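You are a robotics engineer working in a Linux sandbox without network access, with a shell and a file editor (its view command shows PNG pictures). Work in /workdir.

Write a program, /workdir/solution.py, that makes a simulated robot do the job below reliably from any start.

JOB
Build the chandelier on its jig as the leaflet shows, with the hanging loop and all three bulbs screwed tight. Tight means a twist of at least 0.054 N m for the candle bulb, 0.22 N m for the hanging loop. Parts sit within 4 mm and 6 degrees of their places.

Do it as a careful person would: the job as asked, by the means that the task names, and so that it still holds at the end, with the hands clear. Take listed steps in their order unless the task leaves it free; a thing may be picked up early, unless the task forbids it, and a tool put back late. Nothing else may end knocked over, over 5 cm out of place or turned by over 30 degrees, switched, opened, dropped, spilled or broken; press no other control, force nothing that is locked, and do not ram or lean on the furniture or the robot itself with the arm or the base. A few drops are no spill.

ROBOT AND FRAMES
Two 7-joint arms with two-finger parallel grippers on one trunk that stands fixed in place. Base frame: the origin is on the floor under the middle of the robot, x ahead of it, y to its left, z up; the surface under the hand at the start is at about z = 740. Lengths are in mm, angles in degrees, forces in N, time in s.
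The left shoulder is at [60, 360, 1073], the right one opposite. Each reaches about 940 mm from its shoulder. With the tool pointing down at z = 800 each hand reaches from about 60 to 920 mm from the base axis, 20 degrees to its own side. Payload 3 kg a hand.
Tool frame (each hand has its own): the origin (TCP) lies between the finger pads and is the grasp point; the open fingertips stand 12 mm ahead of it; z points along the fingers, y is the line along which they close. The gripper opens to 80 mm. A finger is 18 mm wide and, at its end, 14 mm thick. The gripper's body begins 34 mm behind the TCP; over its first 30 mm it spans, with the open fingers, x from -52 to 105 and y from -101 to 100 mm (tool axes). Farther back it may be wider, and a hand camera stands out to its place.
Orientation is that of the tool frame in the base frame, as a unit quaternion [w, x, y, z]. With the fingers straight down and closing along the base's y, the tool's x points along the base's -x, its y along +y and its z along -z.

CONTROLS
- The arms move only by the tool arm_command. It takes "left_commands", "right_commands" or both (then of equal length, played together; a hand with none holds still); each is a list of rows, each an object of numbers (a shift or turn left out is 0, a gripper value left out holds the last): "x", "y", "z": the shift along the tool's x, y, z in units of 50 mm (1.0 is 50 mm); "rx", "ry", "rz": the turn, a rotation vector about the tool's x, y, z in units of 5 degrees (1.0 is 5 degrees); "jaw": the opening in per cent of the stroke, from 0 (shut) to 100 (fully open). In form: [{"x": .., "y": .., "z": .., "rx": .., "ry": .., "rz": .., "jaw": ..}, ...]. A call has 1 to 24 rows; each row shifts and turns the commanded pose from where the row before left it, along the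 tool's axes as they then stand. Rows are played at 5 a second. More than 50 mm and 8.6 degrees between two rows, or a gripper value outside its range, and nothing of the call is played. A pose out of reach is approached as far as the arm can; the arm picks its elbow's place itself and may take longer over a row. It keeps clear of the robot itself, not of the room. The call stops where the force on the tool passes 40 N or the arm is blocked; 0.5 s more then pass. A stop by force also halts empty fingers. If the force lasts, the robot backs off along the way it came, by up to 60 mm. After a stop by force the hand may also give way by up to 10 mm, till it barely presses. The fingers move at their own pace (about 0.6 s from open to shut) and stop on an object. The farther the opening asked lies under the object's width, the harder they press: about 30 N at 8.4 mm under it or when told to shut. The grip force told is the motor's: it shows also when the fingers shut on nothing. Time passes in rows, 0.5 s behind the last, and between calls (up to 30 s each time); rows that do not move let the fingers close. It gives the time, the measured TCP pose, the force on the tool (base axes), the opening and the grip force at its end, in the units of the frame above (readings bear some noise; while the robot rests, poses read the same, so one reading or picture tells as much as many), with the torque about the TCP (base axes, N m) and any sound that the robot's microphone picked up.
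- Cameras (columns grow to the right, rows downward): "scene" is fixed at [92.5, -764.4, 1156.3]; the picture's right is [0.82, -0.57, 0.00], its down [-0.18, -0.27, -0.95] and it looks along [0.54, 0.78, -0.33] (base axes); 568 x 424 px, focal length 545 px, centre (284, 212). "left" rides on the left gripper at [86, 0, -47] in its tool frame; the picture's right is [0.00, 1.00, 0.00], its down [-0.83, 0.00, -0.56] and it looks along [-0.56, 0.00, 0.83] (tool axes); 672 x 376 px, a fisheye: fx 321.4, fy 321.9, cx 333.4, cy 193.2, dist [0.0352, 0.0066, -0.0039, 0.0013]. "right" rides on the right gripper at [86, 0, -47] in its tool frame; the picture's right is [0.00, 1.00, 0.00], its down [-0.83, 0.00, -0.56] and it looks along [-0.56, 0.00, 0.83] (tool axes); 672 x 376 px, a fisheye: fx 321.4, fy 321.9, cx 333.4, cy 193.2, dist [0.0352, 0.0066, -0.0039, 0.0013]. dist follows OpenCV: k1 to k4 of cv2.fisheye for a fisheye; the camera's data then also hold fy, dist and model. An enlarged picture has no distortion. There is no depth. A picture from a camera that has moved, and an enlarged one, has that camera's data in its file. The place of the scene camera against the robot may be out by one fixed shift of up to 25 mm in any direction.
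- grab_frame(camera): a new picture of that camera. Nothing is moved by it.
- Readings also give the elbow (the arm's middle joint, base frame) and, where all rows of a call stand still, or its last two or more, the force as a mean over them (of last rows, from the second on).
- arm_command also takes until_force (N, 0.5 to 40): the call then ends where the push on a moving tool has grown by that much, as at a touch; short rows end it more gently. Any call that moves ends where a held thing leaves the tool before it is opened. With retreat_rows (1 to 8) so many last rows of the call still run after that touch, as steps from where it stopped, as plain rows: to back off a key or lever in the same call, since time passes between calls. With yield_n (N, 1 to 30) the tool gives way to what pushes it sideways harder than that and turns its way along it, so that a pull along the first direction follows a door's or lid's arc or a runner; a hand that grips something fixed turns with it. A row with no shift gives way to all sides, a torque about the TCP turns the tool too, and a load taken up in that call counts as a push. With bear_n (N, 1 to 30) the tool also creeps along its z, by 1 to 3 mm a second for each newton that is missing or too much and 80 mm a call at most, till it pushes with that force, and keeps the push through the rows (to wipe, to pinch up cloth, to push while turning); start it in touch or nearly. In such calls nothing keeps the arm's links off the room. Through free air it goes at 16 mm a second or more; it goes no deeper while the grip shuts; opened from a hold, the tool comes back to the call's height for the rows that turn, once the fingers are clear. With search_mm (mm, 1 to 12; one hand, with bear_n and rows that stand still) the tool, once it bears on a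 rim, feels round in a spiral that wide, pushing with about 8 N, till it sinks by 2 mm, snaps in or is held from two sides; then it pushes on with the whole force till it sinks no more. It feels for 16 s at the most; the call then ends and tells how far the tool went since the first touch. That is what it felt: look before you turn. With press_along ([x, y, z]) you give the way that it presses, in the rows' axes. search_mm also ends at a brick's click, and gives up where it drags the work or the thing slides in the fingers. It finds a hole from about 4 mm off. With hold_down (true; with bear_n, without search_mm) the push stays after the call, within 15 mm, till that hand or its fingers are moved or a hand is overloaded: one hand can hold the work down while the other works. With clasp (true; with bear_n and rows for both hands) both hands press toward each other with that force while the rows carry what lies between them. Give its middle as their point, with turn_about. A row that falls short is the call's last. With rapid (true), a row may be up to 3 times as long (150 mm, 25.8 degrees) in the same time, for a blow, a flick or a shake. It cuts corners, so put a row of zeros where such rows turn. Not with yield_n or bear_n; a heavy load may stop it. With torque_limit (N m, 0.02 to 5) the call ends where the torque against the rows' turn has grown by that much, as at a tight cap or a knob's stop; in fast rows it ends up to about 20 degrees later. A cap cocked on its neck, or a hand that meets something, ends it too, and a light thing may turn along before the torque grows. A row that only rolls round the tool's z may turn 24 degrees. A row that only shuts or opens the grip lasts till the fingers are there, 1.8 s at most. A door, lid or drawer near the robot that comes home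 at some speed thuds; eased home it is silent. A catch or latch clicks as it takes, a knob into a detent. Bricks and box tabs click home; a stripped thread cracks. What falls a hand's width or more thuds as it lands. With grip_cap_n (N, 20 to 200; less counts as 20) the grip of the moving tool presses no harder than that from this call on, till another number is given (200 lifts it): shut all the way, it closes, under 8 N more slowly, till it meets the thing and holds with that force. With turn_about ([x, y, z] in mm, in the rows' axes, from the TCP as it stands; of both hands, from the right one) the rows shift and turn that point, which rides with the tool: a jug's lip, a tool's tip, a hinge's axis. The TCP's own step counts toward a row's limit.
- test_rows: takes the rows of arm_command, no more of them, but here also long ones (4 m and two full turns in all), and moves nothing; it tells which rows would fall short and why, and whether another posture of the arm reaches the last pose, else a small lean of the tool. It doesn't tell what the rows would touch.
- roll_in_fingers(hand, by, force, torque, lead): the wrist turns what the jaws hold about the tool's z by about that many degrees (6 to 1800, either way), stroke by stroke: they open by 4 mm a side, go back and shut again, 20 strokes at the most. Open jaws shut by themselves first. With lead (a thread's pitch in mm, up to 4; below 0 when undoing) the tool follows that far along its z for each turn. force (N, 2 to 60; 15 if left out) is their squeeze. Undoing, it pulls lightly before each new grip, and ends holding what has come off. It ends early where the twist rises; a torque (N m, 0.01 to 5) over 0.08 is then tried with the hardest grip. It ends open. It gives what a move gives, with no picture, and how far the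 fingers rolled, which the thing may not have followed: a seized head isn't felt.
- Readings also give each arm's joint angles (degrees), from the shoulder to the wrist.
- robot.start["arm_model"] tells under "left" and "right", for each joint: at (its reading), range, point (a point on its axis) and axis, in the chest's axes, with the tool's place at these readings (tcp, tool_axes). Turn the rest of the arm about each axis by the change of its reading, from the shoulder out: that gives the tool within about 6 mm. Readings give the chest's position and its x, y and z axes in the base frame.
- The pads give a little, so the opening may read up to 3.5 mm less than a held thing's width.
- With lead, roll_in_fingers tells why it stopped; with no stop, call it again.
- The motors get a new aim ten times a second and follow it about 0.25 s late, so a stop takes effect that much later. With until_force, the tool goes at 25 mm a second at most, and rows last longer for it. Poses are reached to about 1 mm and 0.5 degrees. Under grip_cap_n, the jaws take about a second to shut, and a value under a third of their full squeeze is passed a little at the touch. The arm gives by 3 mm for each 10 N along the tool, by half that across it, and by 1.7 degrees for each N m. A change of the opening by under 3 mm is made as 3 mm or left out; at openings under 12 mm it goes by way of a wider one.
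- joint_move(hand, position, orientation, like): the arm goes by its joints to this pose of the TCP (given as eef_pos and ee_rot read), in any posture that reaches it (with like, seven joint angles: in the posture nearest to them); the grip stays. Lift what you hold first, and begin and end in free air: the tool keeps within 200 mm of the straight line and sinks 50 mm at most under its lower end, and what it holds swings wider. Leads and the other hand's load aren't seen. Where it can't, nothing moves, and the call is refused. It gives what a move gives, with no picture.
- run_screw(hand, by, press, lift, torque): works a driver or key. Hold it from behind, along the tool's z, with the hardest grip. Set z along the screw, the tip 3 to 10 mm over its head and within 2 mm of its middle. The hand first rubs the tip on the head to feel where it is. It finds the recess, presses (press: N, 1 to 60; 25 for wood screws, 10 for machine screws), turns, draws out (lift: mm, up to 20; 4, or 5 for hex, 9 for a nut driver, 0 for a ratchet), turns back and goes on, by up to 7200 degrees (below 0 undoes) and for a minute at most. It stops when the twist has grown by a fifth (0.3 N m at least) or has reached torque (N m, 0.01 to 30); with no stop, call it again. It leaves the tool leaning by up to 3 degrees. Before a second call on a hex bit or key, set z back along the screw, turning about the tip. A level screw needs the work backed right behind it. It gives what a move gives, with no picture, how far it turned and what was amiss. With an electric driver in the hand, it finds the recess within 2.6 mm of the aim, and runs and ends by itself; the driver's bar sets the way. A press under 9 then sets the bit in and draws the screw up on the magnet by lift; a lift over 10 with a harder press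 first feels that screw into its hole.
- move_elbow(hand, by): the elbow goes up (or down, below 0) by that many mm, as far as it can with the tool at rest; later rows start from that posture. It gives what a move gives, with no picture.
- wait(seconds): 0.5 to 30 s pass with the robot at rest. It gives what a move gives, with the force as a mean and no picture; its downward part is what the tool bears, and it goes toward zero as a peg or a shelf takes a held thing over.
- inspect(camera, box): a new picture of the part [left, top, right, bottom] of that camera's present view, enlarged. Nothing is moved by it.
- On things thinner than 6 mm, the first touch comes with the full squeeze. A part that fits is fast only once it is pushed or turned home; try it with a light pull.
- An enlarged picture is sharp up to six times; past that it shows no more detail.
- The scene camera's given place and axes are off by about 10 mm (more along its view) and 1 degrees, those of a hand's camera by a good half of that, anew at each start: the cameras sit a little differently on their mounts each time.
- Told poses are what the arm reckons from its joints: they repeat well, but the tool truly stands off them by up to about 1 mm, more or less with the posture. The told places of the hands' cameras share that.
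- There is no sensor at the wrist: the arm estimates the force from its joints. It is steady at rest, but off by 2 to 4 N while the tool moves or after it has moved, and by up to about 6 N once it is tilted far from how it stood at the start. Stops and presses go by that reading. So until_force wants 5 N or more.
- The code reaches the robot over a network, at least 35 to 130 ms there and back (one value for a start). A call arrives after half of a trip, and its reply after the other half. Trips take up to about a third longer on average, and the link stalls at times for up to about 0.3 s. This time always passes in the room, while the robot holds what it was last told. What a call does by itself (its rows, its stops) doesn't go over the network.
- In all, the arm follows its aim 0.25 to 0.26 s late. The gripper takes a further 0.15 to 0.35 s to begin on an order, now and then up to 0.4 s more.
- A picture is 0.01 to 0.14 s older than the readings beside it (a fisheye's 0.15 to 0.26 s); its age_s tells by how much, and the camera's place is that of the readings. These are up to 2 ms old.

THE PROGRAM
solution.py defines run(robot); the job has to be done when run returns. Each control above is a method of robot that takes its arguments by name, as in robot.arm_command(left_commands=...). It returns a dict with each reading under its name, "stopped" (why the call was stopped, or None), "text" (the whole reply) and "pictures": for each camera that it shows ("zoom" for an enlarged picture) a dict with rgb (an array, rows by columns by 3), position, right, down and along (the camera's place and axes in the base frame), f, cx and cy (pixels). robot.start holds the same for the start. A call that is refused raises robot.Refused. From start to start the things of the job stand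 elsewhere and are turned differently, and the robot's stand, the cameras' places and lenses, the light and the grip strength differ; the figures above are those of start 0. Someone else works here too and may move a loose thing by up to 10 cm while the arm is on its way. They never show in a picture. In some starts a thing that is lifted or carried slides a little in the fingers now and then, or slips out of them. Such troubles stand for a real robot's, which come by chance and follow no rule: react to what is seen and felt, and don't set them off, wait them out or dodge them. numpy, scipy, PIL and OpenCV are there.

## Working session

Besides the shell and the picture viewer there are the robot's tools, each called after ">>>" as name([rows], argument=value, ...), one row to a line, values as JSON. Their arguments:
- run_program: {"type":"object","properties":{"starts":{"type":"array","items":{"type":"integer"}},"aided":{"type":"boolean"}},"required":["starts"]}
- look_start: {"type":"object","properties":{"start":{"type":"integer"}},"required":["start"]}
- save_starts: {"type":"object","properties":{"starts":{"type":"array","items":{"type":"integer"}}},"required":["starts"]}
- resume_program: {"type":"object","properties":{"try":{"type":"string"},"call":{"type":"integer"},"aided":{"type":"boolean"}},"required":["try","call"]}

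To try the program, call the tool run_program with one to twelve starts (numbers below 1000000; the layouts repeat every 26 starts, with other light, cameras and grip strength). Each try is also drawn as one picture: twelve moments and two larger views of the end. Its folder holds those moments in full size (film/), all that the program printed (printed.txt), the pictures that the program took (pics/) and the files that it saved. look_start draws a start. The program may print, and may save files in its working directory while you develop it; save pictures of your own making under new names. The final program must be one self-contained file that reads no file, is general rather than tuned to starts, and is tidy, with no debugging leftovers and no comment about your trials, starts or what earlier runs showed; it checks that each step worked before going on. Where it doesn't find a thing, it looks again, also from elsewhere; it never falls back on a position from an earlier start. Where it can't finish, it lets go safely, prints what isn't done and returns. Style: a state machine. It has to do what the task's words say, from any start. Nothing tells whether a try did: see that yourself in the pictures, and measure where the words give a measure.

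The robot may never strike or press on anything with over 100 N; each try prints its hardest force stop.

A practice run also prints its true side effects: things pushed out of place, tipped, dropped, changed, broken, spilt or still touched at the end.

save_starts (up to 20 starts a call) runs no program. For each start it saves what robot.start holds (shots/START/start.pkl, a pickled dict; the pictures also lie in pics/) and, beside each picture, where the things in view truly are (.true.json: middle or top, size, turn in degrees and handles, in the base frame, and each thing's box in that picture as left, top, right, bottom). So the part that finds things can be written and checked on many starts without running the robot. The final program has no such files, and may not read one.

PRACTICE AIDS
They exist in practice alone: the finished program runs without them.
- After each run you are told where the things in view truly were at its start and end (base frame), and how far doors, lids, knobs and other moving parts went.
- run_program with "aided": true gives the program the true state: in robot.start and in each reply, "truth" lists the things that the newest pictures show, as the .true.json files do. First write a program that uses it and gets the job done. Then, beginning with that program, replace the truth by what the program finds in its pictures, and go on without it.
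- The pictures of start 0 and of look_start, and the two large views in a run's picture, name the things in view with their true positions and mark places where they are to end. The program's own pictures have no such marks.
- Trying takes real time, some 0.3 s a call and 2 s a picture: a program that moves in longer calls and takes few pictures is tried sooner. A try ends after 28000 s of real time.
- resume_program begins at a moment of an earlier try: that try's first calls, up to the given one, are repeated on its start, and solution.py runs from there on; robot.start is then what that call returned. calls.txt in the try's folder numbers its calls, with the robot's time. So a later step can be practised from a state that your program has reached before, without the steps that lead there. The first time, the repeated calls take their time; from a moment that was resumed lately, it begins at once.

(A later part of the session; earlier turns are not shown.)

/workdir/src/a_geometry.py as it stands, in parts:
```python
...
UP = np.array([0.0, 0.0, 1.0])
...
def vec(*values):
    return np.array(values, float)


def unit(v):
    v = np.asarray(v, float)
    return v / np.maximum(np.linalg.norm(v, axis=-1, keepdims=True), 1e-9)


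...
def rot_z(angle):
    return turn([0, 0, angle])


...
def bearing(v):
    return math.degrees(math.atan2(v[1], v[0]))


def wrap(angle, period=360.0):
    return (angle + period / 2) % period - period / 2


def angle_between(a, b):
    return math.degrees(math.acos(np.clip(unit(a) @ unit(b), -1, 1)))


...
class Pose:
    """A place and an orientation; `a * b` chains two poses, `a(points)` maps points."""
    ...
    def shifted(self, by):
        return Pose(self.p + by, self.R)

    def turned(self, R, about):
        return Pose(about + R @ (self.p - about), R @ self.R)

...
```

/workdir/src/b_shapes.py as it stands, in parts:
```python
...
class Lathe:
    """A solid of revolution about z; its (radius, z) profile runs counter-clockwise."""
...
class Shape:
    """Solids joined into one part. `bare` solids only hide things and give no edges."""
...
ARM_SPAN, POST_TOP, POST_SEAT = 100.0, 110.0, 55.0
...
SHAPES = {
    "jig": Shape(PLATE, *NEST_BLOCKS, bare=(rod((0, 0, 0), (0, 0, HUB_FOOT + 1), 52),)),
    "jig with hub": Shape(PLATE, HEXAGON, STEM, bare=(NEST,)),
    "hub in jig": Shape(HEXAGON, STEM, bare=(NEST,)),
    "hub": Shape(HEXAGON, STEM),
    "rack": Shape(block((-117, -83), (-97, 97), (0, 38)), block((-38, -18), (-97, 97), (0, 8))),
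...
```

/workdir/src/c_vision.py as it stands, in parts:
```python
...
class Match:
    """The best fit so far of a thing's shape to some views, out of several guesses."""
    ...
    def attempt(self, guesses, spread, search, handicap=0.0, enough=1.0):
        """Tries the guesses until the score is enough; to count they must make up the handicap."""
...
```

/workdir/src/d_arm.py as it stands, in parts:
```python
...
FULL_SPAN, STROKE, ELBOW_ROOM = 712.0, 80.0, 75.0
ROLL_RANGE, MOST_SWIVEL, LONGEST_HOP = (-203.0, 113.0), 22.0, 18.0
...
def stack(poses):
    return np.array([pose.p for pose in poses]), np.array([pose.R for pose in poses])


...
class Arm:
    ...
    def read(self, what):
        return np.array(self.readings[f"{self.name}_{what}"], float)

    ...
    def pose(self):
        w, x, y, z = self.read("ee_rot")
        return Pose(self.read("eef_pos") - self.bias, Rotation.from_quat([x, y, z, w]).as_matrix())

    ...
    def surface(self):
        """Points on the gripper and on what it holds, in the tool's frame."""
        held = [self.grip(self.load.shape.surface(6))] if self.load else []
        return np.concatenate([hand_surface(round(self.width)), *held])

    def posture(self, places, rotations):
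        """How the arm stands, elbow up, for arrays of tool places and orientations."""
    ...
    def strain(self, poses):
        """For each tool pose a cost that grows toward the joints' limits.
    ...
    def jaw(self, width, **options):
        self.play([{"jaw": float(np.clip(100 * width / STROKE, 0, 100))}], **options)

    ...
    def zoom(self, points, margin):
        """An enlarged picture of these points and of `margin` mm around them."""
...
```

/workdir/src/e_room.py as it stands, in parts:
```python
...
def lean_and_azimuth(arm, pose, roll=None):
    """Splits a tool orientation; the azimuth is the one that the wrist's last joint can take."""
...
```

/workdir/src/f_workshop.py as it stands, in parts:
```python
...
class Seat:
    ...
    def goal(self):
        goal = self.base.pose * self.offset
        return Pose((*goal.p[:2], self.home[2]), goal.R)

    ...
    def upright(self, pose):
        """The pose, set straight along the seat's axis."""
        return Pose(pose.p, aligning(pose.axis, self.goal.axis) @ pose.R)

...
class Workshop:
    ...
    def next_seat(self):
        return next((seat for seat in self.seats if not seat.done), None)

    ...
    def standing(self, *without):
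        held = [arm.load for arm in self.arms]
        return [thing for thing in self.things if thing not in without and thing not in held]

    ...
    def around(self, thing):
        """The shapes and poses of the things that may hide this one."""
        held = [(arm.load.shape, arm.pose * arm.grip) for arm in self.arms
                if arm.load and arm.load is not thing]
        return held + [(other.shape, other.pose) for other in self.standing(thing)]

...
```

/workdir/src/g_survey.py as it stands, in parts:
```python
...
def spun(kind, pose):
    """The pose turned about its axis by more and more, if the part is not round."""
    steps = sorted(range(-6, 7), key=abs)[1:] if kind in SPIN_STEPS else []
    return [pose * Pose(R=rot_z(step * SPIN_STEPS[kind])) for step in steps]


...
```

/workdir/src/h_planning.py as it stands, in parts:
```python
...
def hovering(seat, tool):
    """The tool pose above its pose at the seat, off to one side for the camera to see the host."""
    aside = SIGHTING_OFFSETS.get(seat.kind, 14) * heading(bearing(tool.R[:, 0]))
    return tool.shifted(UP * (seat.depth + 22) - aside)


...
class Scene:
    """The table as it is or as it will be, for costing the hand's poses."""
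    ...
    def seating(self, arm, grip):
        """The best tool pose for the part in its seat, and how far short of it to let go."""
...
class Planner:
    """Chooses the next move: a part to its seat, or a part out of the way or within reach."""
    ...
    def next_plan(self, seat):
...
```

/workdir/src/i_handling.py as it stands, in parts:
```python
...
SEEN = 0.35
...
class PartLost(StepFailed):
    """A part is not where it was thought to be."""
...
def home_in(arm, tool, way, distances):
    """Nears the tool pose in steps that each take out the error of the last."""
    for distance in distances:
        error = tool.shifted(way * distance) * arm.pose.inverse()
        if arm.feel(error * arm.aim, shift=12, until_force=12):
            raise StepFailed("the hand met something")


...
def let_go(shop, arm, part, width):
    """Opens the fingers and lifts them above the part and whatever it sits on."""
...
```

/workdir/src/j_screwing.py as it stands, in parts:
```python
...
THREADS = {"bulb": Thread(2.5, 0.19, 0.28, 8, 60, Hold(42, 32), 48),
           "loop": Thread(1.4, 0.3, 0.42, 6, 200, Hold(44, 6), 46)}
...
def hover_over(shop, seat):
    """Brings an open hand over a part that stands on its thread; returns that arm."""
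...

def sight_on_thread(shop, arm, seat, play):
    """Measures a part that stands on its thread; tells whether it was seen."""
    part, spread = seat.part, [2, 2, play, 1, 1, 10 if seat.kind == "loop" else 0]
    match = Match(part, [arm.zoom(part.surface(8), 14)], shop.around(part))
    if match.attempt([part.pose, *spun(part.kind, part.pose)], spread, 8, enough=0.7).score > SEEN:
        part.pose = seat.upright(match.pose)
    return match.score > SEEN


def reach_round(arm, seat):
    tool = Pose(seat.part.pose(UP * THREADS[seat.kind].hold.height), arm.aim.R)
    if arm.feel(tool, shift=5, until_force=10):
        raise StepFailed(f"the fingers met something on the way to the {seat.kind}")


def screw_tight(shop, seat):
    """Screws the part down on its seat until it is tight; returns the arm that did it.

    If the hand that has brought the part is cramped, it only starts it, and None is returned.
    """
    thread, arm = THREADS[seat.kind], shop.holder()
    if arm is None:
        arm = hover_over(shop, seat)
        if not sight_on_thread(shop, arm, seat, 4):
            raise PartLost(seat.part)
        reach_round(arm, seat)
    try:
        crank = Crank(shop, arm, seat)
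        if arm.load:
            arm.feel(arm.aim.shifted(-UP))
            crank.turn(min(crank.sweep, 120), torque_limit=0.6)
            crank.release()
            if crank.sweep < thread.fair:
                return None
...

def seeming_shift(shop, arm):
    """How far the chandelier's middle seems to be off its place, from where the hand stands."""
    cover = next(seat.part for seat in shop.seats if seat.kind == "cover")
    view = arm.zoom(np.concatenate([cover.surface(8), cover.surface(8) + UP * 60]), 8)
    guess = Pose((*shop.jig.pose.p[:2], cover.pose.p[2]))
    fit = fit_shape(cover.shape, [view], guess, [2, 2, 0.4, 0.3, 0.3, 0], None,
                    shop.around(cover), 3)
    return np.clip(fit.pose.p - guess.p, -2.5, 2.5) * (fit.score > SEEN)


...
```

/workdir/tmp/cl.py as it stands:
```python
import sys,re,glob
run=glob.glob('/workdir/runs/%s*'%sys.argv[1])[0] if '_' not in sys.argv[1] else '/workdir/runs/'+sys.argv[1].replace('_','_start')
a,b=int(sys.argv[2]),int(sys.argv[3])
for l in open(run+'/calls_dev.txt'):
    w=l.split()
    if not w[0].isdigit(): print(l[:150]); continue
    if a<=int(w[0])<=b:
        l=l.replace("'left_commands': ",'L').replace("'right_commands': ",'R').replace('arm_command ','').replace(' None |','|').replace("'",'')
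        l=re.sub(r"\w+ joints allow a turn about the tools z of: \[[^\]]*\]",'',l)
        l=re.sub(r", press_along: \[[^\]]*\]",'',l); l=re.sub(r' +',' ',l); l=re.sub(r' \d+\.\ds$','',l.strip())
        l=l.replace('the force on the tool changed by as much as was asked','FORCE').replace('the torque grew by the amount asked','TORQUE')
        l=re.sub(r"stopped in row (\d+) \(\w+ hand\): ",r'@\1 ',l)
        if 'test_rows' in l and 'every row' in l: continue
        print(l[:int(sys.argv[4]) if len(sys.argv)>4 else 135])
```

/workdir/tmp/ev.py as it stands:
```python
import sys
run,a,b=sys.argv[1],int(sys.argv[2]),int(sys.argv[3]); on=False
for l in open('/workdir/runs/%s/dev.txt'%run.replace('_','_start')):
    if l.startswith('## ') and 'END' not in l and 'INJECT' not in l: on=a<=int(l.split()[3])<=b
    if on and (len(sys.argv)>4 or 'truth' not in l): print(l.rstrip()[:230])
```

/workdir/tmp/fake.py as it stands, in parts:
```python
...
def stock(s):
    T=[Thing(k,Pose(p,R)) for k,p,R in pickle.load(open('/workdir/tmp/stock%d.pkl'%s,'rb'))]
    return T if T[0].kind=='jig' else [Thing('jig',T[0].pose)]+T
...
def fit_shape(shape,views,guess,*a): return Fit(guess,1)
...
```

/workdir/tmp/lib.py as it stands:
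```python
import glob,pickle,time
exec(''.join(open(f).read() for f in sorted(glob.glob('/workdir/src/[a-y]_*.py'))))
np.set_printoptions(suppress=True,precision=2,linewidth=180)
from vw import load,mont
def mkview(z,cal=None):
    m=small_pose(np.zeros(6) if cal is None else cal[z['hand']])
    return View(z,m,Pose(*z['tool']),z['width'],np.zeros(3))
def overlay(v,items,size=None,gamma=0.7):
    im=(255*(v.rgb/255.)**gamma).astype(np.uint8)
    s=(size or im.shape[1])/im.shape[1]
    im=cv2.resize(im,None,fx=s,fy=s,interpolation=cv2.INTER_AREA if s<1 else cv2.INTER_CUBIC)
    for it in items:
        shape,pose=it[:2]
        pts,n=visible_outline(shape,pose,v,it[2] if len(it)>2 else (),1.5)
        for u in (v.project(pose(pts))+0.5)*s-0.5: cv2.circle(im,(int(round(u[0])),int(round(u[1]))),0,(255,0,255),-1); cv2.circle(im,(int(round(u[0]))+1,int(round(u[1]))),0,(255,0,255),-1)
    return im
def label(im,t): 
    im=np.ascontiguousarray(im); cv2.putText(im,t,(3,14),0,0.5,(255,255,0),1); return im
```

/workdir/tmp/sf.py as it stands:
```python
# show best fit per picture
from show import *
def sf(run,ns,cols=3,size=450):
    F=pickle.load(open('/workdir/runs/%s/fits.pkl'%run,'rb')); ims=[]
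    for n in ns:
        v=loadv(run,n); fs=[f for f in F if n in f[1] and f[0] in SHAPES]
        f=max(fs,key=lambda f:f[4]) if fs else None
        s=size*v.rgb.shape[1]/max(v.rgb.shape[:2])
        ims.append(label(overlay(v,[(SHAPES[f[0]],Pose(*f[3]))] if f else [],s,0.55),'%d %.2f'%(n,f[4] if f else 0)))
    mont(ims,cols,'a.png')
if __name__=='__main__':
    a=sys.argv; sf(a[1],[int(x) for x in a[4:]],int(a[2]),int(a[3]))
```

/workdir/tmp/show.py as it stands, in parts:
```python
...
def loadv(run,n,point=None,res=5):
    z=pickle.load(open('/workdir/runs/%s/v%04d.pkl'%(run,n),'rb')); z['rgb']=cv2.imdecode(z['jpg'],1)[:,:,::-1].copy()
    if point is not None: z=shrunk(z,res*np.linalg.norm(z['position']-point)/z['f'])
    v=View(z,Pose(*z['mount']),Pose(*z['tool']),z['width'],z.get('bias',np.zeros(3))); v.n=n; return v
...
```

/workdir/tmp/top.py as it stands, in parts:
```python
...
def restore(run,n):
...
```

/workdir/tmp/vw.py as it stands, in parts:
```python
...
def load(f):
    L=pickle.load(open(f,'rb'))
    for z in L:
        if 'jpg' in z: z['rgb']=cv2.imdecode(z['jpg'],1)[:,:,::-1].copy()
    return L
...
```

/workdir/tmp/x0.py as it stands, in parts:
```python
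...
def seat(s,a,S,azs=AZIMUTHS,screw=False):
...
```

```bash
cd /workdir/tmp; python3 ev.py 046_114 220 470 | grep -v "^   fit"; python3 cl.py 046_114 366 378 260
```

```text
## plan call 221 t 348.4 arm
   PLAN bulb [936.9 170.6 759.9] left az -24 tilt 30 Hold(height=41, width=35, aside=13.5, gap=9) left [508.6 292.5 760. ] 52.6
## fetch call 221 t 348.4 hub
## put_aside call 234 t 369.1 hub
## recover call 249 t 399.3 hub TROUBLE: the bulb is not where it should be
## search call 250 t 400.7 hub
## plan call 273 t 435.5 hub
   PLAN shade [899.4  82.8 739.9] left az -20 tilt 30 Hold(height=96, width=54, aside=0, gap=9) left [855.8 215.3 740. ] 23.6
## fetch call 273 t 435.5 hub
## put_aside call 286 t 453.7 hub
## plan call 297 t 467.2 hub
   PLAN loop [801.2  58.7 755. ] left az 119 tilt 19 Hold(height=7, width=26, aside=0, gap=9) left [ 666.2 -131.3  756.8] 80.2
## fetch call 297 t 467.2 hub
## put_aside call 311 t 499.8 hub
## plan call 321 t 513.0 hub
   PLAN hub [581.2 140.  709.7] left az 10 tilt 0 Hold(height=195, width=10, aside=0, gap=9) left seat 1.8
## fetch call 321 t 513.0 hub
## insert call 337 t 532.0 hub
## plan call 352 t 552.4 hub
   PLAN arm [719.2 310.5 748.2] left az 90 tilt 20 Hold(height=101, width=17, aside=0, gap=9) left seat 7.8
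## fetch call 352 t 552.4 arm
## insert call 365 t 568.0 arm
## recover call 372 t 576.8 arm TROUBLE: no way for the left arm
## insert call 373 t 578.1 arm
## recover call 374 t 579.2 arm TROUBLE: no way for the left arm
## insert call 375 t 580.4 arm
## recover call 376 t 581.5 arm TROUBLE: no way for the left arm
## put_back call 377 t 582.8 arm
## plan call 386 t 594.4 arm
   PLAN arm [719.  450.  747.9] left az -90 tilt 20 Hold(height=101, width=17, aside=0, gap=9) left seat 11.4
## fetch call 386 t 594.4 arm
## insert call 401 t 614.5 arm
## recover call 409 t 624.2 arm TROUBLE: no way for the left arm
## insert call 410 t 625.5 arm
## recover call 411 t 626.5 arm TROUBLE: no way for the left arm
## insert call 412 t 627.8 arm
## recover call 413 t 628.9 arm TROUBLE: no way for the left arm
## put_back call 414 t 630.2 arm
## plan call 424 t 643.5 arm
   PLAN arm [720.2 309.9 747.7] left az 150 tilt 10 Hold(height=101, width=17, aside=0, gap=9) left seat 12.0
## fetch call 424 t 643.5 arm
## insert call 439 t 662.5 arm
## plan call 456 t 685.7 arm
   PLAN arm [718.9 450.5 747.9] left az 90 tilt 0 Hold(height=101, width=17, aside=0, gap=9) left seat 2.4
## fetch call 456 t 685.7 arm
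## insert call 470 t 702.7 arm
367 571.1 {L8} p [ 721.2 309.3 1219.8] F [-0.9 -0.7 -0.5] M [-0.06, -0.14, -0.09] w 17.4 39.1 None q [10, 23, 1, 66, -20, 94, -80] e [257, 324, 1331] |
368 572.2 joint_move {hand: left, position: [671.3448983406784, 304.2587596223065, 1241.464659922744], orientation: [-0.08267072032390627, 0.5976009970431004, 0.789553173558302, 0.11244726078581314], like: [10.07948717948718, 12.366666666666667, 0.635897435897
369 573.4 joint_move {hand: left, position: [615.9160108317402, 300.41791212407344, 1253.5702207008248], orientation: [-0.049249939548174755, 0.4819864833165666, 0.8699324306537791, 0.09209255915348316], like: [10.058974358974359, 1.4333333333333336, 0.4717948
370 574.6 joint_move {hand: left, position: [557.0764810719966, 297.3363905154214, 1255.3246750589083], orientation: [-0.023433474084822537, 0.35319990149852454, 0.9330308514544574, 0.06445255703165581], like: [10.038461538461538, -9.499999999999996, 0.3076923
371 575.7 joint_move {hand: left, position: [497.08841846306024, 294.56132675310783, 1246.3390241997113], orientation: [-0.0066274310559915825, 0.2140716910528508, 0.9762899801374796, 0.03142074045166139], like: [10.017948717948718, -20.433333333333334, 0.1435
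372 576.8 joint_move {hand: left, position: [445.4515988502233, 292.03913627328814, 1229.6746696573719], orientation: [-0.00011755578533645709, 0.08648745142676753, 0.9962529146140704, -0.0001924819725977005], like: [10.0, -30.0, 0.0, 125.0, 0.0, 85.0, 0.0]} p
373 578.1 wait {seconds: 0.5} p [ 399.9 -369.5 1078.9] F [ 1.8 -0.3 -1.1] M [-0.07, 0.14, 0.09] w 80.1 0.1 None q [-1, -38, 0, 153, 0, 65, -1] e [-72, -358, 1372] |
374 579.2 joint_move {hand: left, position: [445.2702831542788, 291.8620093288187, 1228.9753498823552], orientation: [-0.0011433312295032712, 0.08660962263333752, 0.9962416348648174, 0.000266501194124935], like: [10.0, -30.0, 0.0, 125.0, 0.0, 85.0, 0.0]} p [ 4
375 580.4 wait {seconds: 0.5} p [ 399.9 -369.5 1078.9] F [ 1.8 -0.2 -1.2] M [-0.07, 0.13, 0.1] w 80.1 0.2 None q [-1, -38, 0, 153, 0, 65, -1] e [-72, -358, 1372] |
376 581.5 joint_move {hand: left, position: [445.4607025522917, 291.82339566093583, 1229.887850433398], orientation: [-0.0002755944585470254, 0.08760548993346762, 0.99615519159937, 0.00019086863020078884], like: [10.0, -30.0, 0.0, 125.0, 0.0, 85.0, 0.0]} p [ 4
377 582.8 wait {seconds: 0.5} p [ 399.9 -369.5 1078.9] F [ 1.8 -0.3 -1.2] M [-0.06, 0.14, 0.1] w 80.1 0.0 None q [-1, -38, 0, 153, 0, 65, -1] e [-72, -358, 1372] |
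```

```bash
cd /workdir/tmp; cat > t32.py <<'E'
from show import *
import glob
np.set_printoptions(suppress=True,precision=1,linewidth=200)
rows=[]
for d in sorted(glob.glob('/workdir/runs/046*')):
    run=d.split('/')[-1]
    st=[(l.split()[1],int(l.split()[3])) for l in open(d+'/dev.txt') if l.startswith('## ') and 'END' not in l]
    i=[k for k,(s,c) in enumerate(st) if s=='true_up'][0]; a,b=st[i][1],st[i+1][1]
    F=pickle.load(open(d+'/fits.pkl','rb')); cov=None
    for name,ns,g,(p,R),score in F:
        if not (ns and a<ns[0]<=b): continue
        z=pickle.load(open(d+'/v%04d.pkl'%ns[0],'rb')); t=z['truth']; t=t['things'] if isinstance(t,dict) else t
        near=lambda k:[np.array(x['centre']) for x in t if k in x['name'] and np.hypot(*(np.array(x['centre'])-p)[:2])<20]
        v=loadv(run,ns[0]); look=unit((p-v.pose.p)*(1,1,0)); lat=np.cross(UP,look)
        if name=='cover':
            T=near('cover')+near('column')
            if not T: cov=None; continue
            T=np.mean(T,0); cov=p-T
            print(run[-3:],ns[0],z['hand'][0],'cover err along %.1f lat %.1f'%(cov@look,cov@lat),'score %.2f'%score)
        else:
            T=near('sleeve')+near('cup')+near('bulb')
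            if not T or cov is None: continue
            zc=near('cup')[0][2] if near('cup') else np.nan
            T=np.mean(T,0); c=p+R[:,2]*40; e=c-T; tang=np.cross(UP,unit((p-pickle.load(open(d+'/stock.pkl','rb'))[0][1])*(1,1,0)))
            print('        ',ns[0],'bulb err along %.1f lat %.1f | tang abs %.1f rel %.1f | look.tang %.2f z %.1f cupz %.0f tilt %.0f elev %.0f'%(e@look,e@lat,e@tang,(e-cov)@tang,look@tang,p[2],zc,angle_between(v.tool.axis,-UP),angle_between(c-v.pose.p,-UP)))
E
python3 t32.py
```

```text
104 1214 l cover err along -0.5 lat 0.5 score 0.59
         1215 bulb err along -2.1 lat -0.9 | tang abs -2.3 rel -1.7 | look.tang 0.92 z 861.5 cupz 824 tilt 10 elev 31
         1222 bulb err along -2.7 lat -1.4 | tang abs -3.0 rel -2.4 | look.tang 0.92 z 861.3 cupz 824 tilt 10 elev 33
104 1227 l cover err along 0.7 lat -0.6 score 0.51
         1228 bulb err along -2.2 lat -0.3 | tang abs 1.7 rel 1.6 | look.tang -0.84 z 862.2 cupz 825 tilt 1 elev 35
         1235 bulb err along -2.6 lat 0.1 | tang abs 2.3 rel 2.3 | look.tang -0.86 z 862.1 cupz 825 tilt 1 elev 40
104 1248 r cover err along 0.1 lat -1.4 score 0.70
         1249 bulb err along -1.3 lat 1.1 | tang abs 1.7 rel 0.7 | look.tang -0.62 z 862.0 cupz 824 tilt 1 elev 39
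         1256 bulb err along -1.7 lat 1.3 | tang abs 2.0 rel 1.0 | look.tang -0.62 z 861.9 cupz 825 tilt 1 elev 43
106 1247 l cover err along 0.8 lat -2.1 score 0.73
         1248 bulb err along -2.8 lat 0.3 | tang abs 1.8 rel 0.7 | look.tang -0.54 z 861.9 cupz 824 tilt 1 elev 37
         1255 bulb err along -3.1 lat 0.2 | tang abs 1.8 rel 0.6 | look.tang -0.51 z 861.7 cupz 825 tilt 1 elev 40
106 1261 l cover err along -1.0 lat 1.4 score 0.52
         1262 bulb err along -3.2 lat -1.8 | tang abs -3.7 rel -2.0 | look.tang 0.87 z 862.0 cupz 823 tilt 10 elev 32
         1269 bulb err along -2.6 lat -1.2 | tang abs -2.9 rel -1.2 | look.tang 0.87 z 861.9 cupz 824 tilt 10 elev 34
106 1275 l cover err along -0.9 lat -0.9 score 0.62
         1276 bulb err along -4.0 lat 0.8 | tang abs 2.4 rel 1.3 | look.tang -0.74 z 861.6 cupz 824 tilt 1 elev 38
         1283 bulb err along -3.9 lat 0.4 | tang abs 2.6 rel 1.5 | look.tang -0.75 z 861.2 cupz 824 tilt 1 elev 40
109 1364 r cover err along 0.3 lat -0.5 score 0.58
         1365 bulb err along -2.1 lat 0.2 | tang abs 1.2 rel 0.7 | look.tang -0.62 z 862.8 cupz 825 tilt 10 elev 33
         1372 bulb err along -2.2 lat 0.2 | tang abs 1.2 rel 0.7 | look.tang -0.60 z 863.2 cupz 825 tilt 10 elev 35
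109 1386 l cover err along -0.0 lat 0.3 score 0.46
         1387 bulb err along -1.5 lat -0.1 | tang abs 1.2 rel 1.4 | look.tang -0.87 z 861.7 cupz 824 tilt 0 elev 35
109 1400 r cover err along 0.2 lat -1.3 score 0.73
         1401 bulb err along -1.4 lat 0.5 | tang abs 1.4 rel 0.6 | look.tang -0.71 z 861.7 cupz 824 tilt 1 elev 38
114 1433 l cover err along 1.4 lat -1.1 score 0.56
         1434 bulb err along -1.8 lat -0.4 | tang abs 1.1 rel 0.2 | look.tang -0.38 z 862.1 cupz 824 tilt 9 elev 32
         1441 bulb err along -1.8 lat -0.5 | tang abs 1.1 rel 0.2 | look.tang -0.40 z 861.7 cupz 824 tilt 9 elev 35
114 1447 l cover err along 0.6 lat 0.6 score 0.53
         1448 bulb err along -2.2 lat -0.4 | tang abs -2.2 rel -2.0 | look.tang 0.90 z 862.3 cupz 824 tilt 10 elev 31
         1455 bulb err along -2.9 lat 0.2 | tang abs -2.5 rel -2.4 | look.tang 0.91 z 862.4 cupz 825 tilt 10 elev 34
114 1462 l cover err along -1.1 lat 0.2 score 0.59
         1463 bulb err along -0.2 lat 1.0 | tang abs 0.8 rel 0.3 | look.tang -0.74 z 861.9 cupz 825 tilt 1 elev 37
         1470 bulb err along -0.8 lat 1.5 | tang abs 1.6 rel 1.1 | look.tang -0.74 z 862.1 cupz 825 tilt 1 elev 40
119 1224 r cover err along 0.9 lat -1.0 score 0.50
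         1225 bulb err along -2.4 lat 0.3 | tang abs 0.5 rel -0.3 | look.tang -0.34 z 863.1 cupz 824 tilt 9 elev 30
         1232 bulb err along -2.3 lat -0.7 | tang abs 1.4 rel 0.6 | look.tang -0.36 z 863.2 cupz 825 tilt 9 elev 32
         1239 bulb err along -1.9 lat 0.1 | tang abs 0.5 rel -0.3 | look.tang -0.34 z 863.2 cupz 824 tilt 9 elev 32
119 1253 l cover err along -0.5 lat -0.3 score 0.62
         1254 bulb err along -1.6 lat 2.1 | tang abs 2.5 rel 1.9 | look.tang -0.83 z 862.1 cupz 824 tilt 0 elev 37
119 1266 r cover err along 0.7 lat -0.9 score 0.77
         1267 bulb err along -1.6 lat 0.1 | tang abs 1.3 rel 1.1 | look.tang -0.79 z 862.8 cupz 825 tilt 1 elev 36
         1274 bulb err along -1.6 lat -0.1 | tang abs 1.2 rel 0.9 | look.tang -0.77 z 862.6 cupz 825 tilt 1 elev 39
122 1224 r cover err along -0.7 lat 0.2 score 0.63
         1225 bulb err along -3.6 lat -0.0 | tang abs 0.6 rel 0.7 | look.tang -0.15 z 862.3 cupz 824 tilt 1 elev 37
         1232 bulb err along -3.8 lat 0.2 | tang abs 0.5 rel 0.7 | look.tang -0.17 z 862.2 cupz 824 tilt 1 elev 41
122 1248 l cover err along 0.7 lat 0.4 score 0.52
         1249 bulb err along -0.7 lat 1.1 | tang abs -0.1 rel 0.5 | look.tang -0.79 z 861.4 cupz 824 tilt 1 elev 38
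         1256 bulb err along -0.9 lat 1.4 | tang abs -0.1 rel 0.5 | look.tang -0.79 z 861.1 cupz 824 tilt 1 elev 41
122 1262 l cover err along -0.7 lat -1.2 score 0.39
         1263 bulb err along -0.7 lat 0.3 | tang abs -0.5 rel -1.1 | look.tang 0.91 z 861.9 cupz 825 tilt 10 elev 30
         1270 bulb err along -0.7 lat -0.3 | tang abs -0.7 rel -1.2 | look.tang 0.91 z 861.9 cupz 825 tilt 10 elev 34
123 1360 l cover err along 0.0 lat 0.5 score 0.67
         1361 bulb err along -2.3 lat -0.9 | tang abs -2.4 rel -2.0 | look.tang 0.84 z 862.0 cupz 824 tilt 12 elev 32
         1368 bulb err along -2.0 lat -0.9 | tang abs -2.2 rel -1.7 | look.tang 0.85 z 861.7 cupz 824 tilt 11 elev 34
123 1373 l cover err along -0.3 lat 0.0 score 0.50
         1374 bulb err along -2.4 lat 0.6 | tang abs 2.3 rel 2.1 | look.tang -0.81 z 861.4 cupz 824 tilt 1 elev 39
123 1380 l cover err along 0.7 lat 0.8 score 0.66
         1381 bulb err along -2.2 lat -0.1 | tang abs -1.9 rel -1.7 | look.tang 0.86 z 862.6 cupz 825 tilt 10 elev 33
         1388 bulb err along -2.3 lat -0.8 | tang abs -2.4 rel -2.2 | look.tang 0.85 z 862.9 cupz 825 tilt 10 elev 36
127 1248 r cover err along -0.6 lat -0.3 score 0.56
         1249 bulb err along -2.0 lat 0.2 | tang abs 0.8 rel 0.4 | look.tang -0.48 z 863.1 cupz 825 tilt 2 elev 38
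         1256 bulb err along -2.5 lat 0.3 | tang abs 1.0 rel 0.6 | look.tang -0.50 z 863.4 cupz 825 tilt 2 elev 41
127 1270 l cover err along 0.7 lat -0.0 score 0.33
         1271 bulb err along -1.3 lat -0.1 | tang abs 1.1 rel 1.5 | look.tang -0.89 z 861.3 cupz 824 tilt 1 elev 33
127 1284 r cover err along 0.2 lat -0.9 score 0.47
         1285 bulb err along -1.3 lat 0.1 | tang abs 1.1 rel 0.6 | look.tang -0.80 z 862.3 cupz 824 tilt 1 elev 36
```

```bash
cd /workdir/tmp; cat > t33.py <<'E'
from show import *
import glob
np.set_printoptions(suppress=True,precision=2,linewidth=200)
base=np.array([(0, 0), (3, 0), (5.3, 2), (5.3, 14), (6.6, 14), (9.3, 20), (14, 29),(16, 36.5), (16, 47), (13.3, 56), (7.5, 62), (2, 64), (0, 64)],float)
def bulb(k): 
    b=base.copy(); b[5:12,0]*=k; return Shape(Lathe(b,(1,)))
V={'z862':(SHAPES['bulb'],862),'z860.5':(SHAPES['bulb'],860.5),'z859':(SHAPES['bulb'],859),'k1.02 z859':(bulb(1.02),859),'k1.04 z859':(bulb(1.04),859)}
E={k:[] for k in V}; C=[]
for d in sorted(glob.glob('/workdir/runs/046*')):
    run=d.split('/')[-1]
    st=[(l.split()[1],int(l.split()[3])) for l in open(d+'/dev.txt') if l.startswith('## ') and 'END' not in l]
    i=[k for k,(s,c) in enumerate(st) if s=='true_up'][0]; a,b=st[i][1],st[i+1][1]
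    F=pickle.load(open(d+'/fits.pkl','rb')); done=set()
    for name,ns,g,(p,R),score in F:
        if not (ns and a<ns[0]) or name not in('bulb','cup') or ns[0] in done: continue
        done.add(ns[0])
        z=pickle.load(open(d+'/v%04d.pkl'%ns[0],'rb')); t=z['truth']; t=t['things'] if isinstance(t,dict) else t
        near=lambda k:[np.array(x['centre']) for x in t if k in x['name'] and np.hypot(*(np.array(x['centre'])-p)[:2])<20]
        v=loadv(run,ns[0]); look=unit((p-v.pose.p)*(1,1,0)); lat=np.cross(UP,look)
        T=near('sleeve')+near('cup')+near('bulb')
        if not T: continue
        T=np.mean(T,0)
        if name=='cup': C.append(((p-T)@look,(p-T)@lat,score,p[2])); continue
        for k,(sh,zz) in V.items():
            g=Pose((*(p+look*(862-zz)*0.72)[:2],zz))
            f=fit_shape(sh,[v],g,[2,2,0.05,0.3,0.3,0],Pose(g(UP*32)),[],3); e=f.pose(UP*40)-T
            E[k].append((e@look,e@lat,f.score))
for k,e in E.items(): print(k,np.mean(e,0),np.std(e,0))
print('cup',len(C),np.mean(C,0),np.std(C,0))
E
python3 t33.py; python3 sf.py 046_start106 4 400 1247 1248 1275 1276
```

```text
z862 [-2.04  0.07  0.72] [0.9  0.79 0.09]
z860.5 [-1.22 -0.01  0.59] [0.93 0.77 0.08]
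z859 [-0.45 -0.09  0.5 ] [0.88 0.75 0.05]
k1.02 z859 [-0.09  0.07  0.61] [0.93 0.79 0.07]
k1.04 z859 [0.19 0.12 0.6 ] [0.9  0.8  0.09]
cup 24 [  0.32  -0.07   0.72 817.44] [1.34 0.73 0.2  0.71]
```

View /workdir/tmp/a.png

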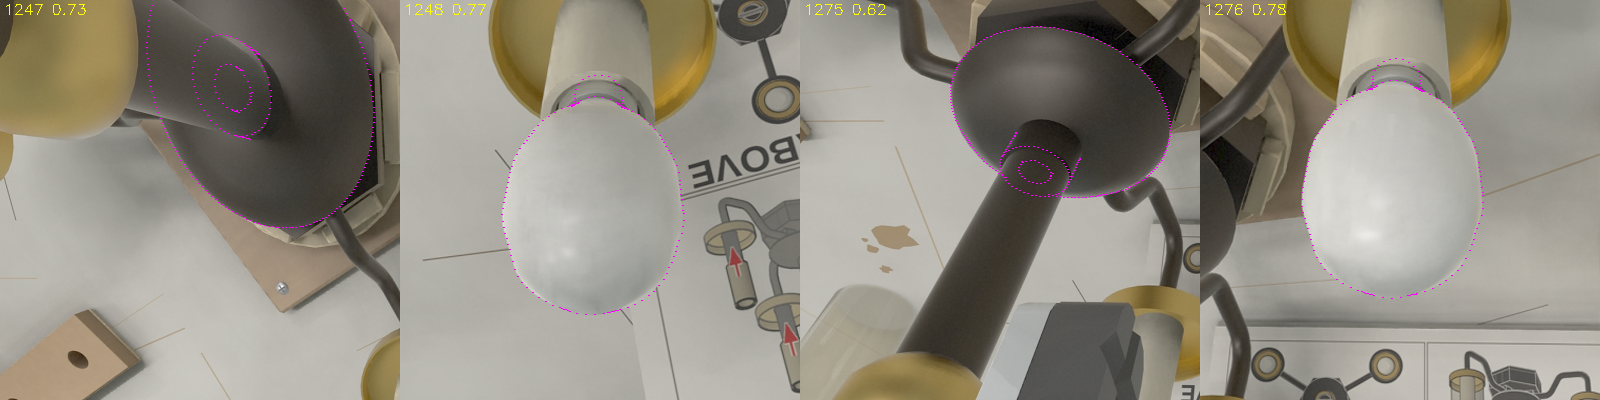

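```bash
cd /workdir/tmp; cat > t34.py <<'E'
from show import *
import glob
np.set_printoptions(suppress=True,precision=2,linewidth=200)
E={}
for d in sorted(glob.glob('/workdir/runs/046*')):
    run=d.split('/')[-1]
    st=[(l.split()[1],int(l.split()[3])) for l in open(d+'/dev.txt') if l.startswith('## ') and 'END' not in l]
    i=[k for k,(s,c) in enumerate(st) if s=='true_up'][0]; a,b=st[i][1],st[i+1][1]
    F=pickle.load(open(d+'/fits.pkl','rb')); done=set(); cov=None; J=pickle.load(open(d+'/stock.pkl','rb'))[0][1]
    for name,ns,g,(p,R),score in F:
        if not (ns and a<ns[0]<=b) or ns[0] in done: continue
        done.add(ns[0])
        z=pickle.load(open(d+'/v%04d.pkl'%ns[0],'rb')); t=z['truth']; t=t['things'] if isinstance(t,dict) else t
        near=lambda k:[np.array(x['centre']) for x in t if k in x['name'] and np.hypot(*(np.array(x['centre'])-p)[:2])<20]
        if name=='cover':
            T=near('cover')+near('column'); cov=p-np.mean(T,0) if T else None; continue
        v=loadv(run,ns[0]); look=unit((p-v.pose.p)*(1,1,0)); lat=np.cross(UP,look)
        T=near('sleeve')+near('cup')+near('bulb')
        if not T or cov is None: continue
        T=np.mean(T,0); tang=np.cross(UP,unit((p-J)*(1,1,0)))
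        P={'cup':Pose((*p[:2],817.5)),'sleeve':Pose((*p[:2],821.5)),'bulb':Pose(p)}
        for k in ('cup','sleeve'):
          for zs in (0.3,1):
            f=fit_shape(SHAPES[k],[v],P[k],[2,2,zs,0.3,0.3,0],None,[(SHAPES[o],P[o]) for o in P if o!=k],4); e=f.pose.p-T
            E.setdefault((k,zs),[]).append((e@look,e@lat,e@tang,(e-cov)@tang,f.score))
for k,e in E.items(): print(k,len(e),np.mean(e,0),np.std(e,0),np.abs(e).max(0))
E
python3 t34.py
```

```text
('cup', 0.3) 43 [-0.29 -0.12  0.14 -0.07  0.88] [0.85 0.56 0.81 0.63 0.09] [1.77 1.35 1.57 1.55 0.98]
('cup', 1) 43 [-0.32 -0.13  0.24  0.03  0.92] [0.76 0.57 0.75 0.59 0.07] [1.79 1.3  1.46 1.4  0.98]
('sleeve', 0.3) 43 [-0.64 -0.01  0.24  0.03  0.82] [0.67 0.54 0.79 0.53 0.06] [2.21 1.66 2.07 1.5  0.93]
('sleeve', 1) 43 [-0.73 -0.01  0.23  0.02  0.82] [0.68 0.54 0.84 0.52 0.07] [2.31 1.66 2.12 1.55 0.94]
```

```bash
cd /workdir/tmp; python3 - <<'E'
s=open('/workdir/src/j_screwing.py').read()
i=s.index('def seeming_shift')
s=s[:i]+'''def sight_upright(shop, arm, part, place):
    """Where a seated part is seen that should stand at this place; that place if it is not."""
    guess = Pose((*place[:2], part.pose.p[2]))
    view = arm.zoom(guess(part.shape.surface(8)), 14)
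    fit = fit_shape(part.shape, [view], guess, [2, 2, 0.6, 0.3, 0.3, 0], None, shop.around(part), 4)
    return vec(*(fit.pose if fit.score > SEEN else guess).p[:2], place[2])


def true_up(shop, seat):
    """Screwing swings a chandelier arm within its play; this takes it back by its bulb.

    Its cup is measured against the hub's cover, as both are seen from one stance of the hand.
    """
    arm, peg, bulb = hover_over(shop, seat), seat.base.pose((-ARM_SPAN, 0, 0)), seat.part
    cover = next(each.part for each in shop.seats if each.kind == "cover")
    cup = next(each.part for each in shop.seats if each.kind == "cup" and each.host is seat.host)
    home = seat.home + sight_upright(shop, arm, cover, shop.jig.pose.p) - shop.jig.pose.p
    for extra in (0.3, 0.5, 0.8, 1.2):
        bulb.pose = Pose(sight_upright(shop, arm, cup, bulb.pose.p), bulb.pose.R)
        error = wrap(bearing(home - peg) - bearing(bulb.pose.p - peg))
        if abs(error) < 0.6:
            break
        reach_round(arm, seat)
        try:
            arm.jaw(0)
            home_in(arm, arm.pose.turned(rot_z(error + np.sign(error) * extra), peg), UP, [0, 0])
            bulb.pose = bulb.pose.turned(rot_z(error), peg)
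        finally:
            let_go(shop, arm, bulb, THREADS[seat.kind].opening)
    arm.trying = None
'''
s=s.replace('''def sight_on_thread(shop, arm, seat, play):
    """Measures a part that stands on its thread; tells whether it was seen."""
    part, spread = seat.part, [2, 2, play, 1, 1, 10 if seat.kind == "loop" else 0]
    match = Match(part, [arm.zoom(part.surface(8), 14)], shop.around(part))
    if match.attempt([part.pose, *spun(part.kind, part.pose)], spread, 8, enough=0.7).score > SEEN:
        part.pose = seat.upright(match.pose)
    return match.score > SEEN
''','''def sight_on_thread(shop, arm, seat):
    part, spread = seat.part, [2, 2, 4, 1, 1, 10 if seat.kind == "loop" else 0]
    match = Match(part, [arm.zoom(part.surface(8), 14)], shop.around(part))
    if match.attempt([part.pose, *spun(part.kind, part.pose)], spread, 8, enough=0.7).score < SEEN:
        raise PartLost(part)
    part.pose = seat.upright(match.pose)
''').replace('''        if not sight_on_thread(shop, arm, seat, 4):
            raise PartLost(seat.part)
''','''        sight_on_thread(shop, arm, seat)
''')
open('/workdir/src/j_screwing.py','w').write(s)
E
grep -n "sight_on_thread" ../src/*.py; cat > t35.py <<'E'
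from top import *
np.set_printoptions(suppress=True,precision=1,linewidth=220)
s=restore('046_114',352); seat=s.next_seat(); pl=Planner(s); p=pl.next_plan(seat); arm=p.arm
print(seat.goal.p,p.tool.p,p.cost)
c=Scene(s,s.standing(p.part),seat).seating(arm,p.grip); print(c.cost,c.tool.p,lean_and_azimuth(arm,c.tool))
for t in (c.tool,hovering(seat,c.tool),hovering(seat,c.tool).shifted(UP*60),hovering(seat,c.tool).shifted(UP*140)):
    P=arm.posture(*stack([t])); print(t.p,P.span,P.bend,P.roll,arm.strain([t]),FULL_SPAN,ROLL_RANGE)
E
python3 t35.py; python3 cl.py 046_114 360 367 260; python3 cl.py 046_114 398 404 260;  python3 cl.py 046_114 437 446 260; sed -n 1,95p ../src/d_arm.py
```

```text
../src/j_screwing.py:130:def sight_on_thread(shop, arm, seat):
../src/j_screwing.py:152:        sight_on_thread(shop, arm, seat)
[833.8 100.4 761.8] [719.2 310.5 849.2] 7.806679371759689
4.675186262284655 [833.6 100.1 862.8] [-19.8  -0.1   0.  269.8]
[833.6 100.1 862.8] [709.9] [64.2] [95.9] [3.5] 712.0 (-203.0, 113.0)
[833.6 100.1 904.8] [709.8] [67.3] [97.1] [3.5] 712.0 (-203.0, 113.0)
[833.6 100.1 964.8] [713.8] [73.7] [99.3] [1000.] 712.0 (-203.0, 113.0)
[ 833.6  100.1 1044.8] [726.6] [85.8] [103.2] [inf] 712.0 (-203.0, 113.0)
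360 562.9 {L1, until_force: 12} p [721.2 309.3 886.6] F [-0.4 -2.1 1.8] M [0.04, -0.04, -0.07] w 34.7 0.1 None q [10, 34, -1, 97, -24, 54, -66] e [303, 320, 1287] |
361 563.7 {L1, until_force: 12} p [721.2 308.8 880.8] F [ 0. -1.5 1.8] M [0.07, -0.08, -0.04] w 34.7 0.0 None q [10, 35, -1, 98, -24, 53, -66] e [305, 320, 1286] |
362 565.7 {L7, until_force: 8} p [721.5 308.5 849.2] F [-0.3 -0.7 2. ] M [-0.05, -0.12, 0.08] w 34.7 0.0 None q [10, 38, -2, 97, -25, 50, -65] e [316, 319, 1272] |
363 566.9 {L1} p [721.2 308.5 849.2] F [-2.4 -0.6 2. ] M [0.01, -0.08, 0.13] w 17.4 39.4 None q [10, 38, -2, 98, -25, 50, -65] e [316, 319, 1272] |
364 568.0 {L3} p [720.6 308.7 883.9] F [-0.2 0.2 -0.8] M [-0.13, -0.05, 0.01] w 17.4 38.6 None q [9, 34, -1, 98, -24, 53, -66] e [303, 321, 1287] |
365 inspect {camera: left, box: [273, 197, 593, 376]}
367 571.1 {L8} p [ 721.2 309.3 1219.8] F [-0.9 -0.7 -0.5] M [-0.06, -0.14, -0.09] w 17.4 39.1 None q [10, 23, 1, 66, -20, 94, -80] e [257, 324, 1331] |
398 612.1 {L7, until_force: 8} p [720.5 450.9 850.1] F [-0.4 -0.8 1.6] M [-0.03, -0.11, -0.02] w 35.3 0.0 None q [-4, 37, -1, 100, -28, 45, 106] e [314, 378, 1277] |
399 613.3 {L1} p [720. 450.2 850. ] F [ 0.1 -0.7 1.3] M [0.02, -0.17, -0.06] w 17.4 39.5 None q [-4, 37, -1, 100, -28, 45, 106] e [314, 377, 1278] |
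400 614.5 {L3} p [720. 449.9 883.8] F [-0.7 -0.9 0. ] M [0.05, -0.06, -0.03] w 17.4 39.4 None q [-4, 33, 0, 101, -27, 48, 104] e [301, 376, 1292] |
401 inspect {camera: left, box: [38, 74, 413, 376]}
403 617.6 {L8} p [ 720. 451.1 1220.8] F [-1.1 -1. 0. ] M [-0.07, -0.14, -0.11] w 17.4 38.8 None q [-2, 20, 0, 72, -20, 88, 88] e [245, 366, 1342] |
404 618.7 joint_move {hand: left, position: [679.0074529269137, 414.51073733454547, 1237.8979133399398], orientation: [0.08818254986167057, -0.5788541678741962, 0.8029376621267966, 0.11154730374563124], like: [0.40000000000000013, 10.943589743589744, -0.164102
437 661.3 {L1} p [721.8 309.4 849.2] F [-1.9 -1.5 0.9] M [0.14, -0.29, -0.08] w 17.4 39.4 None q [6, 40, 0, 91, -5, 58, -22] e [326, 335, 1260] |
438 662.5 {L3} p [721.6 308.6 884.7] F [-1.6 -1.4 -1.6] M [0.03, -0.22, 0.01] w 17.4 38.8 None q [6, 37, 0, 91, -5, 61, -22] e [315, 336, 1275] |
439 inspect {camera: left, box: [276, 198, 466, 376]}
441 667.6 {L19} p [795.1 171.3 974.7] F [-2.4 -1.5 -1.9] M [0.09, -0.44, 0.05] w 17.4 39.4 None q [0, 44, 22, 70, -16, 65, -126] e [336, 332, 1245] |
442 668.8 joint_move {hand: left, position: [795.0999999999915, 171.30000000000274, 974.6999999999955], orientation: [0.021009130451201816, 0.96041739205498, 0.27712043499919814, 0.019008260884421566], like: [11.190994300862375, 42.5297400106384, 4.39999999999
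443 669.9 joint_move {hand: left, position: [795.0999999999917, 171.30000000000206, 974.6999999999965], orientation: [0.021009130451202052, 0.9604173920549802, 0.2771204349991974, 0.019008260884421563], like: [14.17794064188887, 42.45215794996455, -2.333117881
444 672.6 {L11} p [ 833.7 99.6 1052.6] F [-3.4 -1.1 -1.9] M [0.15, -0.39, 0.09] w 17.4 39.2 None q [13, 54, 13, 41, -8, 75, -190] e [352, 276, 1192] |
445 673.7 joint_move {hand: left, position: [833.6999999998986, 99.60000000003427, 1052.5999999999694], orientation: [0.026001339103444147, 0.9600494438195679, -0.2650136485543598, 0.08600442934216974], like: [18.04789101486946, 53.77177633534054, 1.1660640539
446 675.7 {L7} p [833.7 99.7 906.6] F [-1.9 -0.5 -1.4] M [0.06, -0.3, 0.03] w 17.4 38.9 None q [17, 57, 2, 57, 1, 56, -193] e [355, 267, 1177] |
# ---------------------------------------------------------------------------------------------
# Arms
# ---------------------------------------------------------------------------------------------

UPPER_ARM, FOREARM, WRIST_OFFSET, HAND_LENGTH = 326.6, 392.8, 88.0, 207.0
FULL_SPAN, STROKE, ELBOW_ROOM = 712.0, 80.0, 75.0
ROLL_RANGE, MOST_SWIVEL, LONGEST_HOP = (-203.0, 113.0), 22.0, 18.0
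CAMERA = Pose((86, 0, -47), rot_y(-34.15) @ rot_z(90))
PIXELS_PER_MM = 5.0
ROW_KEYS = ("x", "y", "z", "rx", "ry", "rz")

Posture = namedtuple("Posture", "elbow wrist axes span bend roll")


def stack(poses):
    return np.array([pose.p for pose in poses]), np.array([pose.R for pose in poses])


@lru_cache(maxsize=None)
def hand_surface(width):
    """Points on the gripper, in the tool's frame."""
    return np.concatenate([GRIPPER.surface(11), fingers(width).surface(5) + 2 * UP])


def steps_along(start, waypoints, shift=45.0, swing=8.0):
    """The poses that follow `start` on the way through the waypoints, closely enough for rows."""
    steps = []
    for goal in waypoints:
        size = max(np.linalg.norm(goal.p - start.p) / shift,
                   np.linalg.norm(turn_of(goal.R @ start.R.T)) / swing)
        count = max(1, math.ceil(size - 1e-6))
        steps += [start.toward(goal, (i + 1) / count) for i in range(count)]
        start = goal
    return steps


def hops_along(start, postures):
    """The postures, thinned out so that each joint move is short and keeps to its way."""
    hops = [start]
    for before, angles in zip([start, *postures], postures):
        if abs(angles - hops[-1]).max() > LONGEST_HOP and before is not hops[-1]:
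            hops.append(before)
    return hops[1:] + postures[-1:]


class Linkage:
    """An arm's joints. Rows move them as little as they can, which lets the elbow drift."""

    def __init__(self, model, chest):
        self.at, (self.low, self.high) = vec(*model["at"]), np.transpose(model["range"]) * 1.0
        self.low[5] = 0.0
        self.points, self.axes = chest(model["point"]), unit(model["axis"]) @ chest.R.T
        self.tool = chest * Pose(model["tcp"], np.transpose(model["tool_axes"]))
        self.wall = np.inf

    def chain(self, angles):
        """The tool's pose, and a point and the direction of each joint's axis."""
        pose, points, axes = Pose(), [], []
        turns = turn(self.axes * (angles - self.at)[:, None])
        for rotation, point, axis in zip(turns, self.points, self.axes):
            points.append(pose(point))
            axes.append(pose.R @ axis)
            pose = pose * Pose().turned(rotation, point)
        return pose * self.tool, np.array(points), np.array(axes)

    def slack(self, angles):
        """How far the joints are from their ends, and the elbow from the wall."""
        elbow = self.chain(angles)[1][3]
        return min(*(angles - self.low), *(self.high - angles), (self.wall - elbow[1]) / 4)

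    def reaching(self, angles, goal, swivel=None):
        """The angles after a short step to the goal; with `swivel`, the third joint ends there."""
        for _ in range(3):
            tool, points, axes = self.chain(angles)
            slopes = np.r_[np.cross(axes, tool.p - points).T / 1000, axes.T]
            error = np.r_[np.degrees(goal.p - tool.p) / 1000, turn_of(goal.R @ tool.R.T)]
            if swivel is not None:
                slopes, error = np.r_[slopes, np.eye(7)[2:3]], np.r_[error, swivel - angles[2]]
            angles = angles + np.linalg.lstsq(slopes, error, rcond=None)[0]
        return angles

    def leg(self, angles, steps):
        """The angles at as many of the steps as can be taken before the elbow has to be raised."""
        least, widest = min(0, self.slack(angles) - 2), max(MOST_SWIVEL, abs(angles[2]) + 10)
        postures = []
        for pose in steps:
            angles = self.reaching(angles, pose)
            if self.slack(angles) < least or (postures and abs(angles[2]) > widest):
                break
            postures.append(angles)
        return postures

    def raising(self, angles):
        """The angles by which the elbow goes back up, as far as it may, with the tool at rest."""
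        tool, least, postures = self.chain(angles)[0], min(8, self.slack(angles)), []
```

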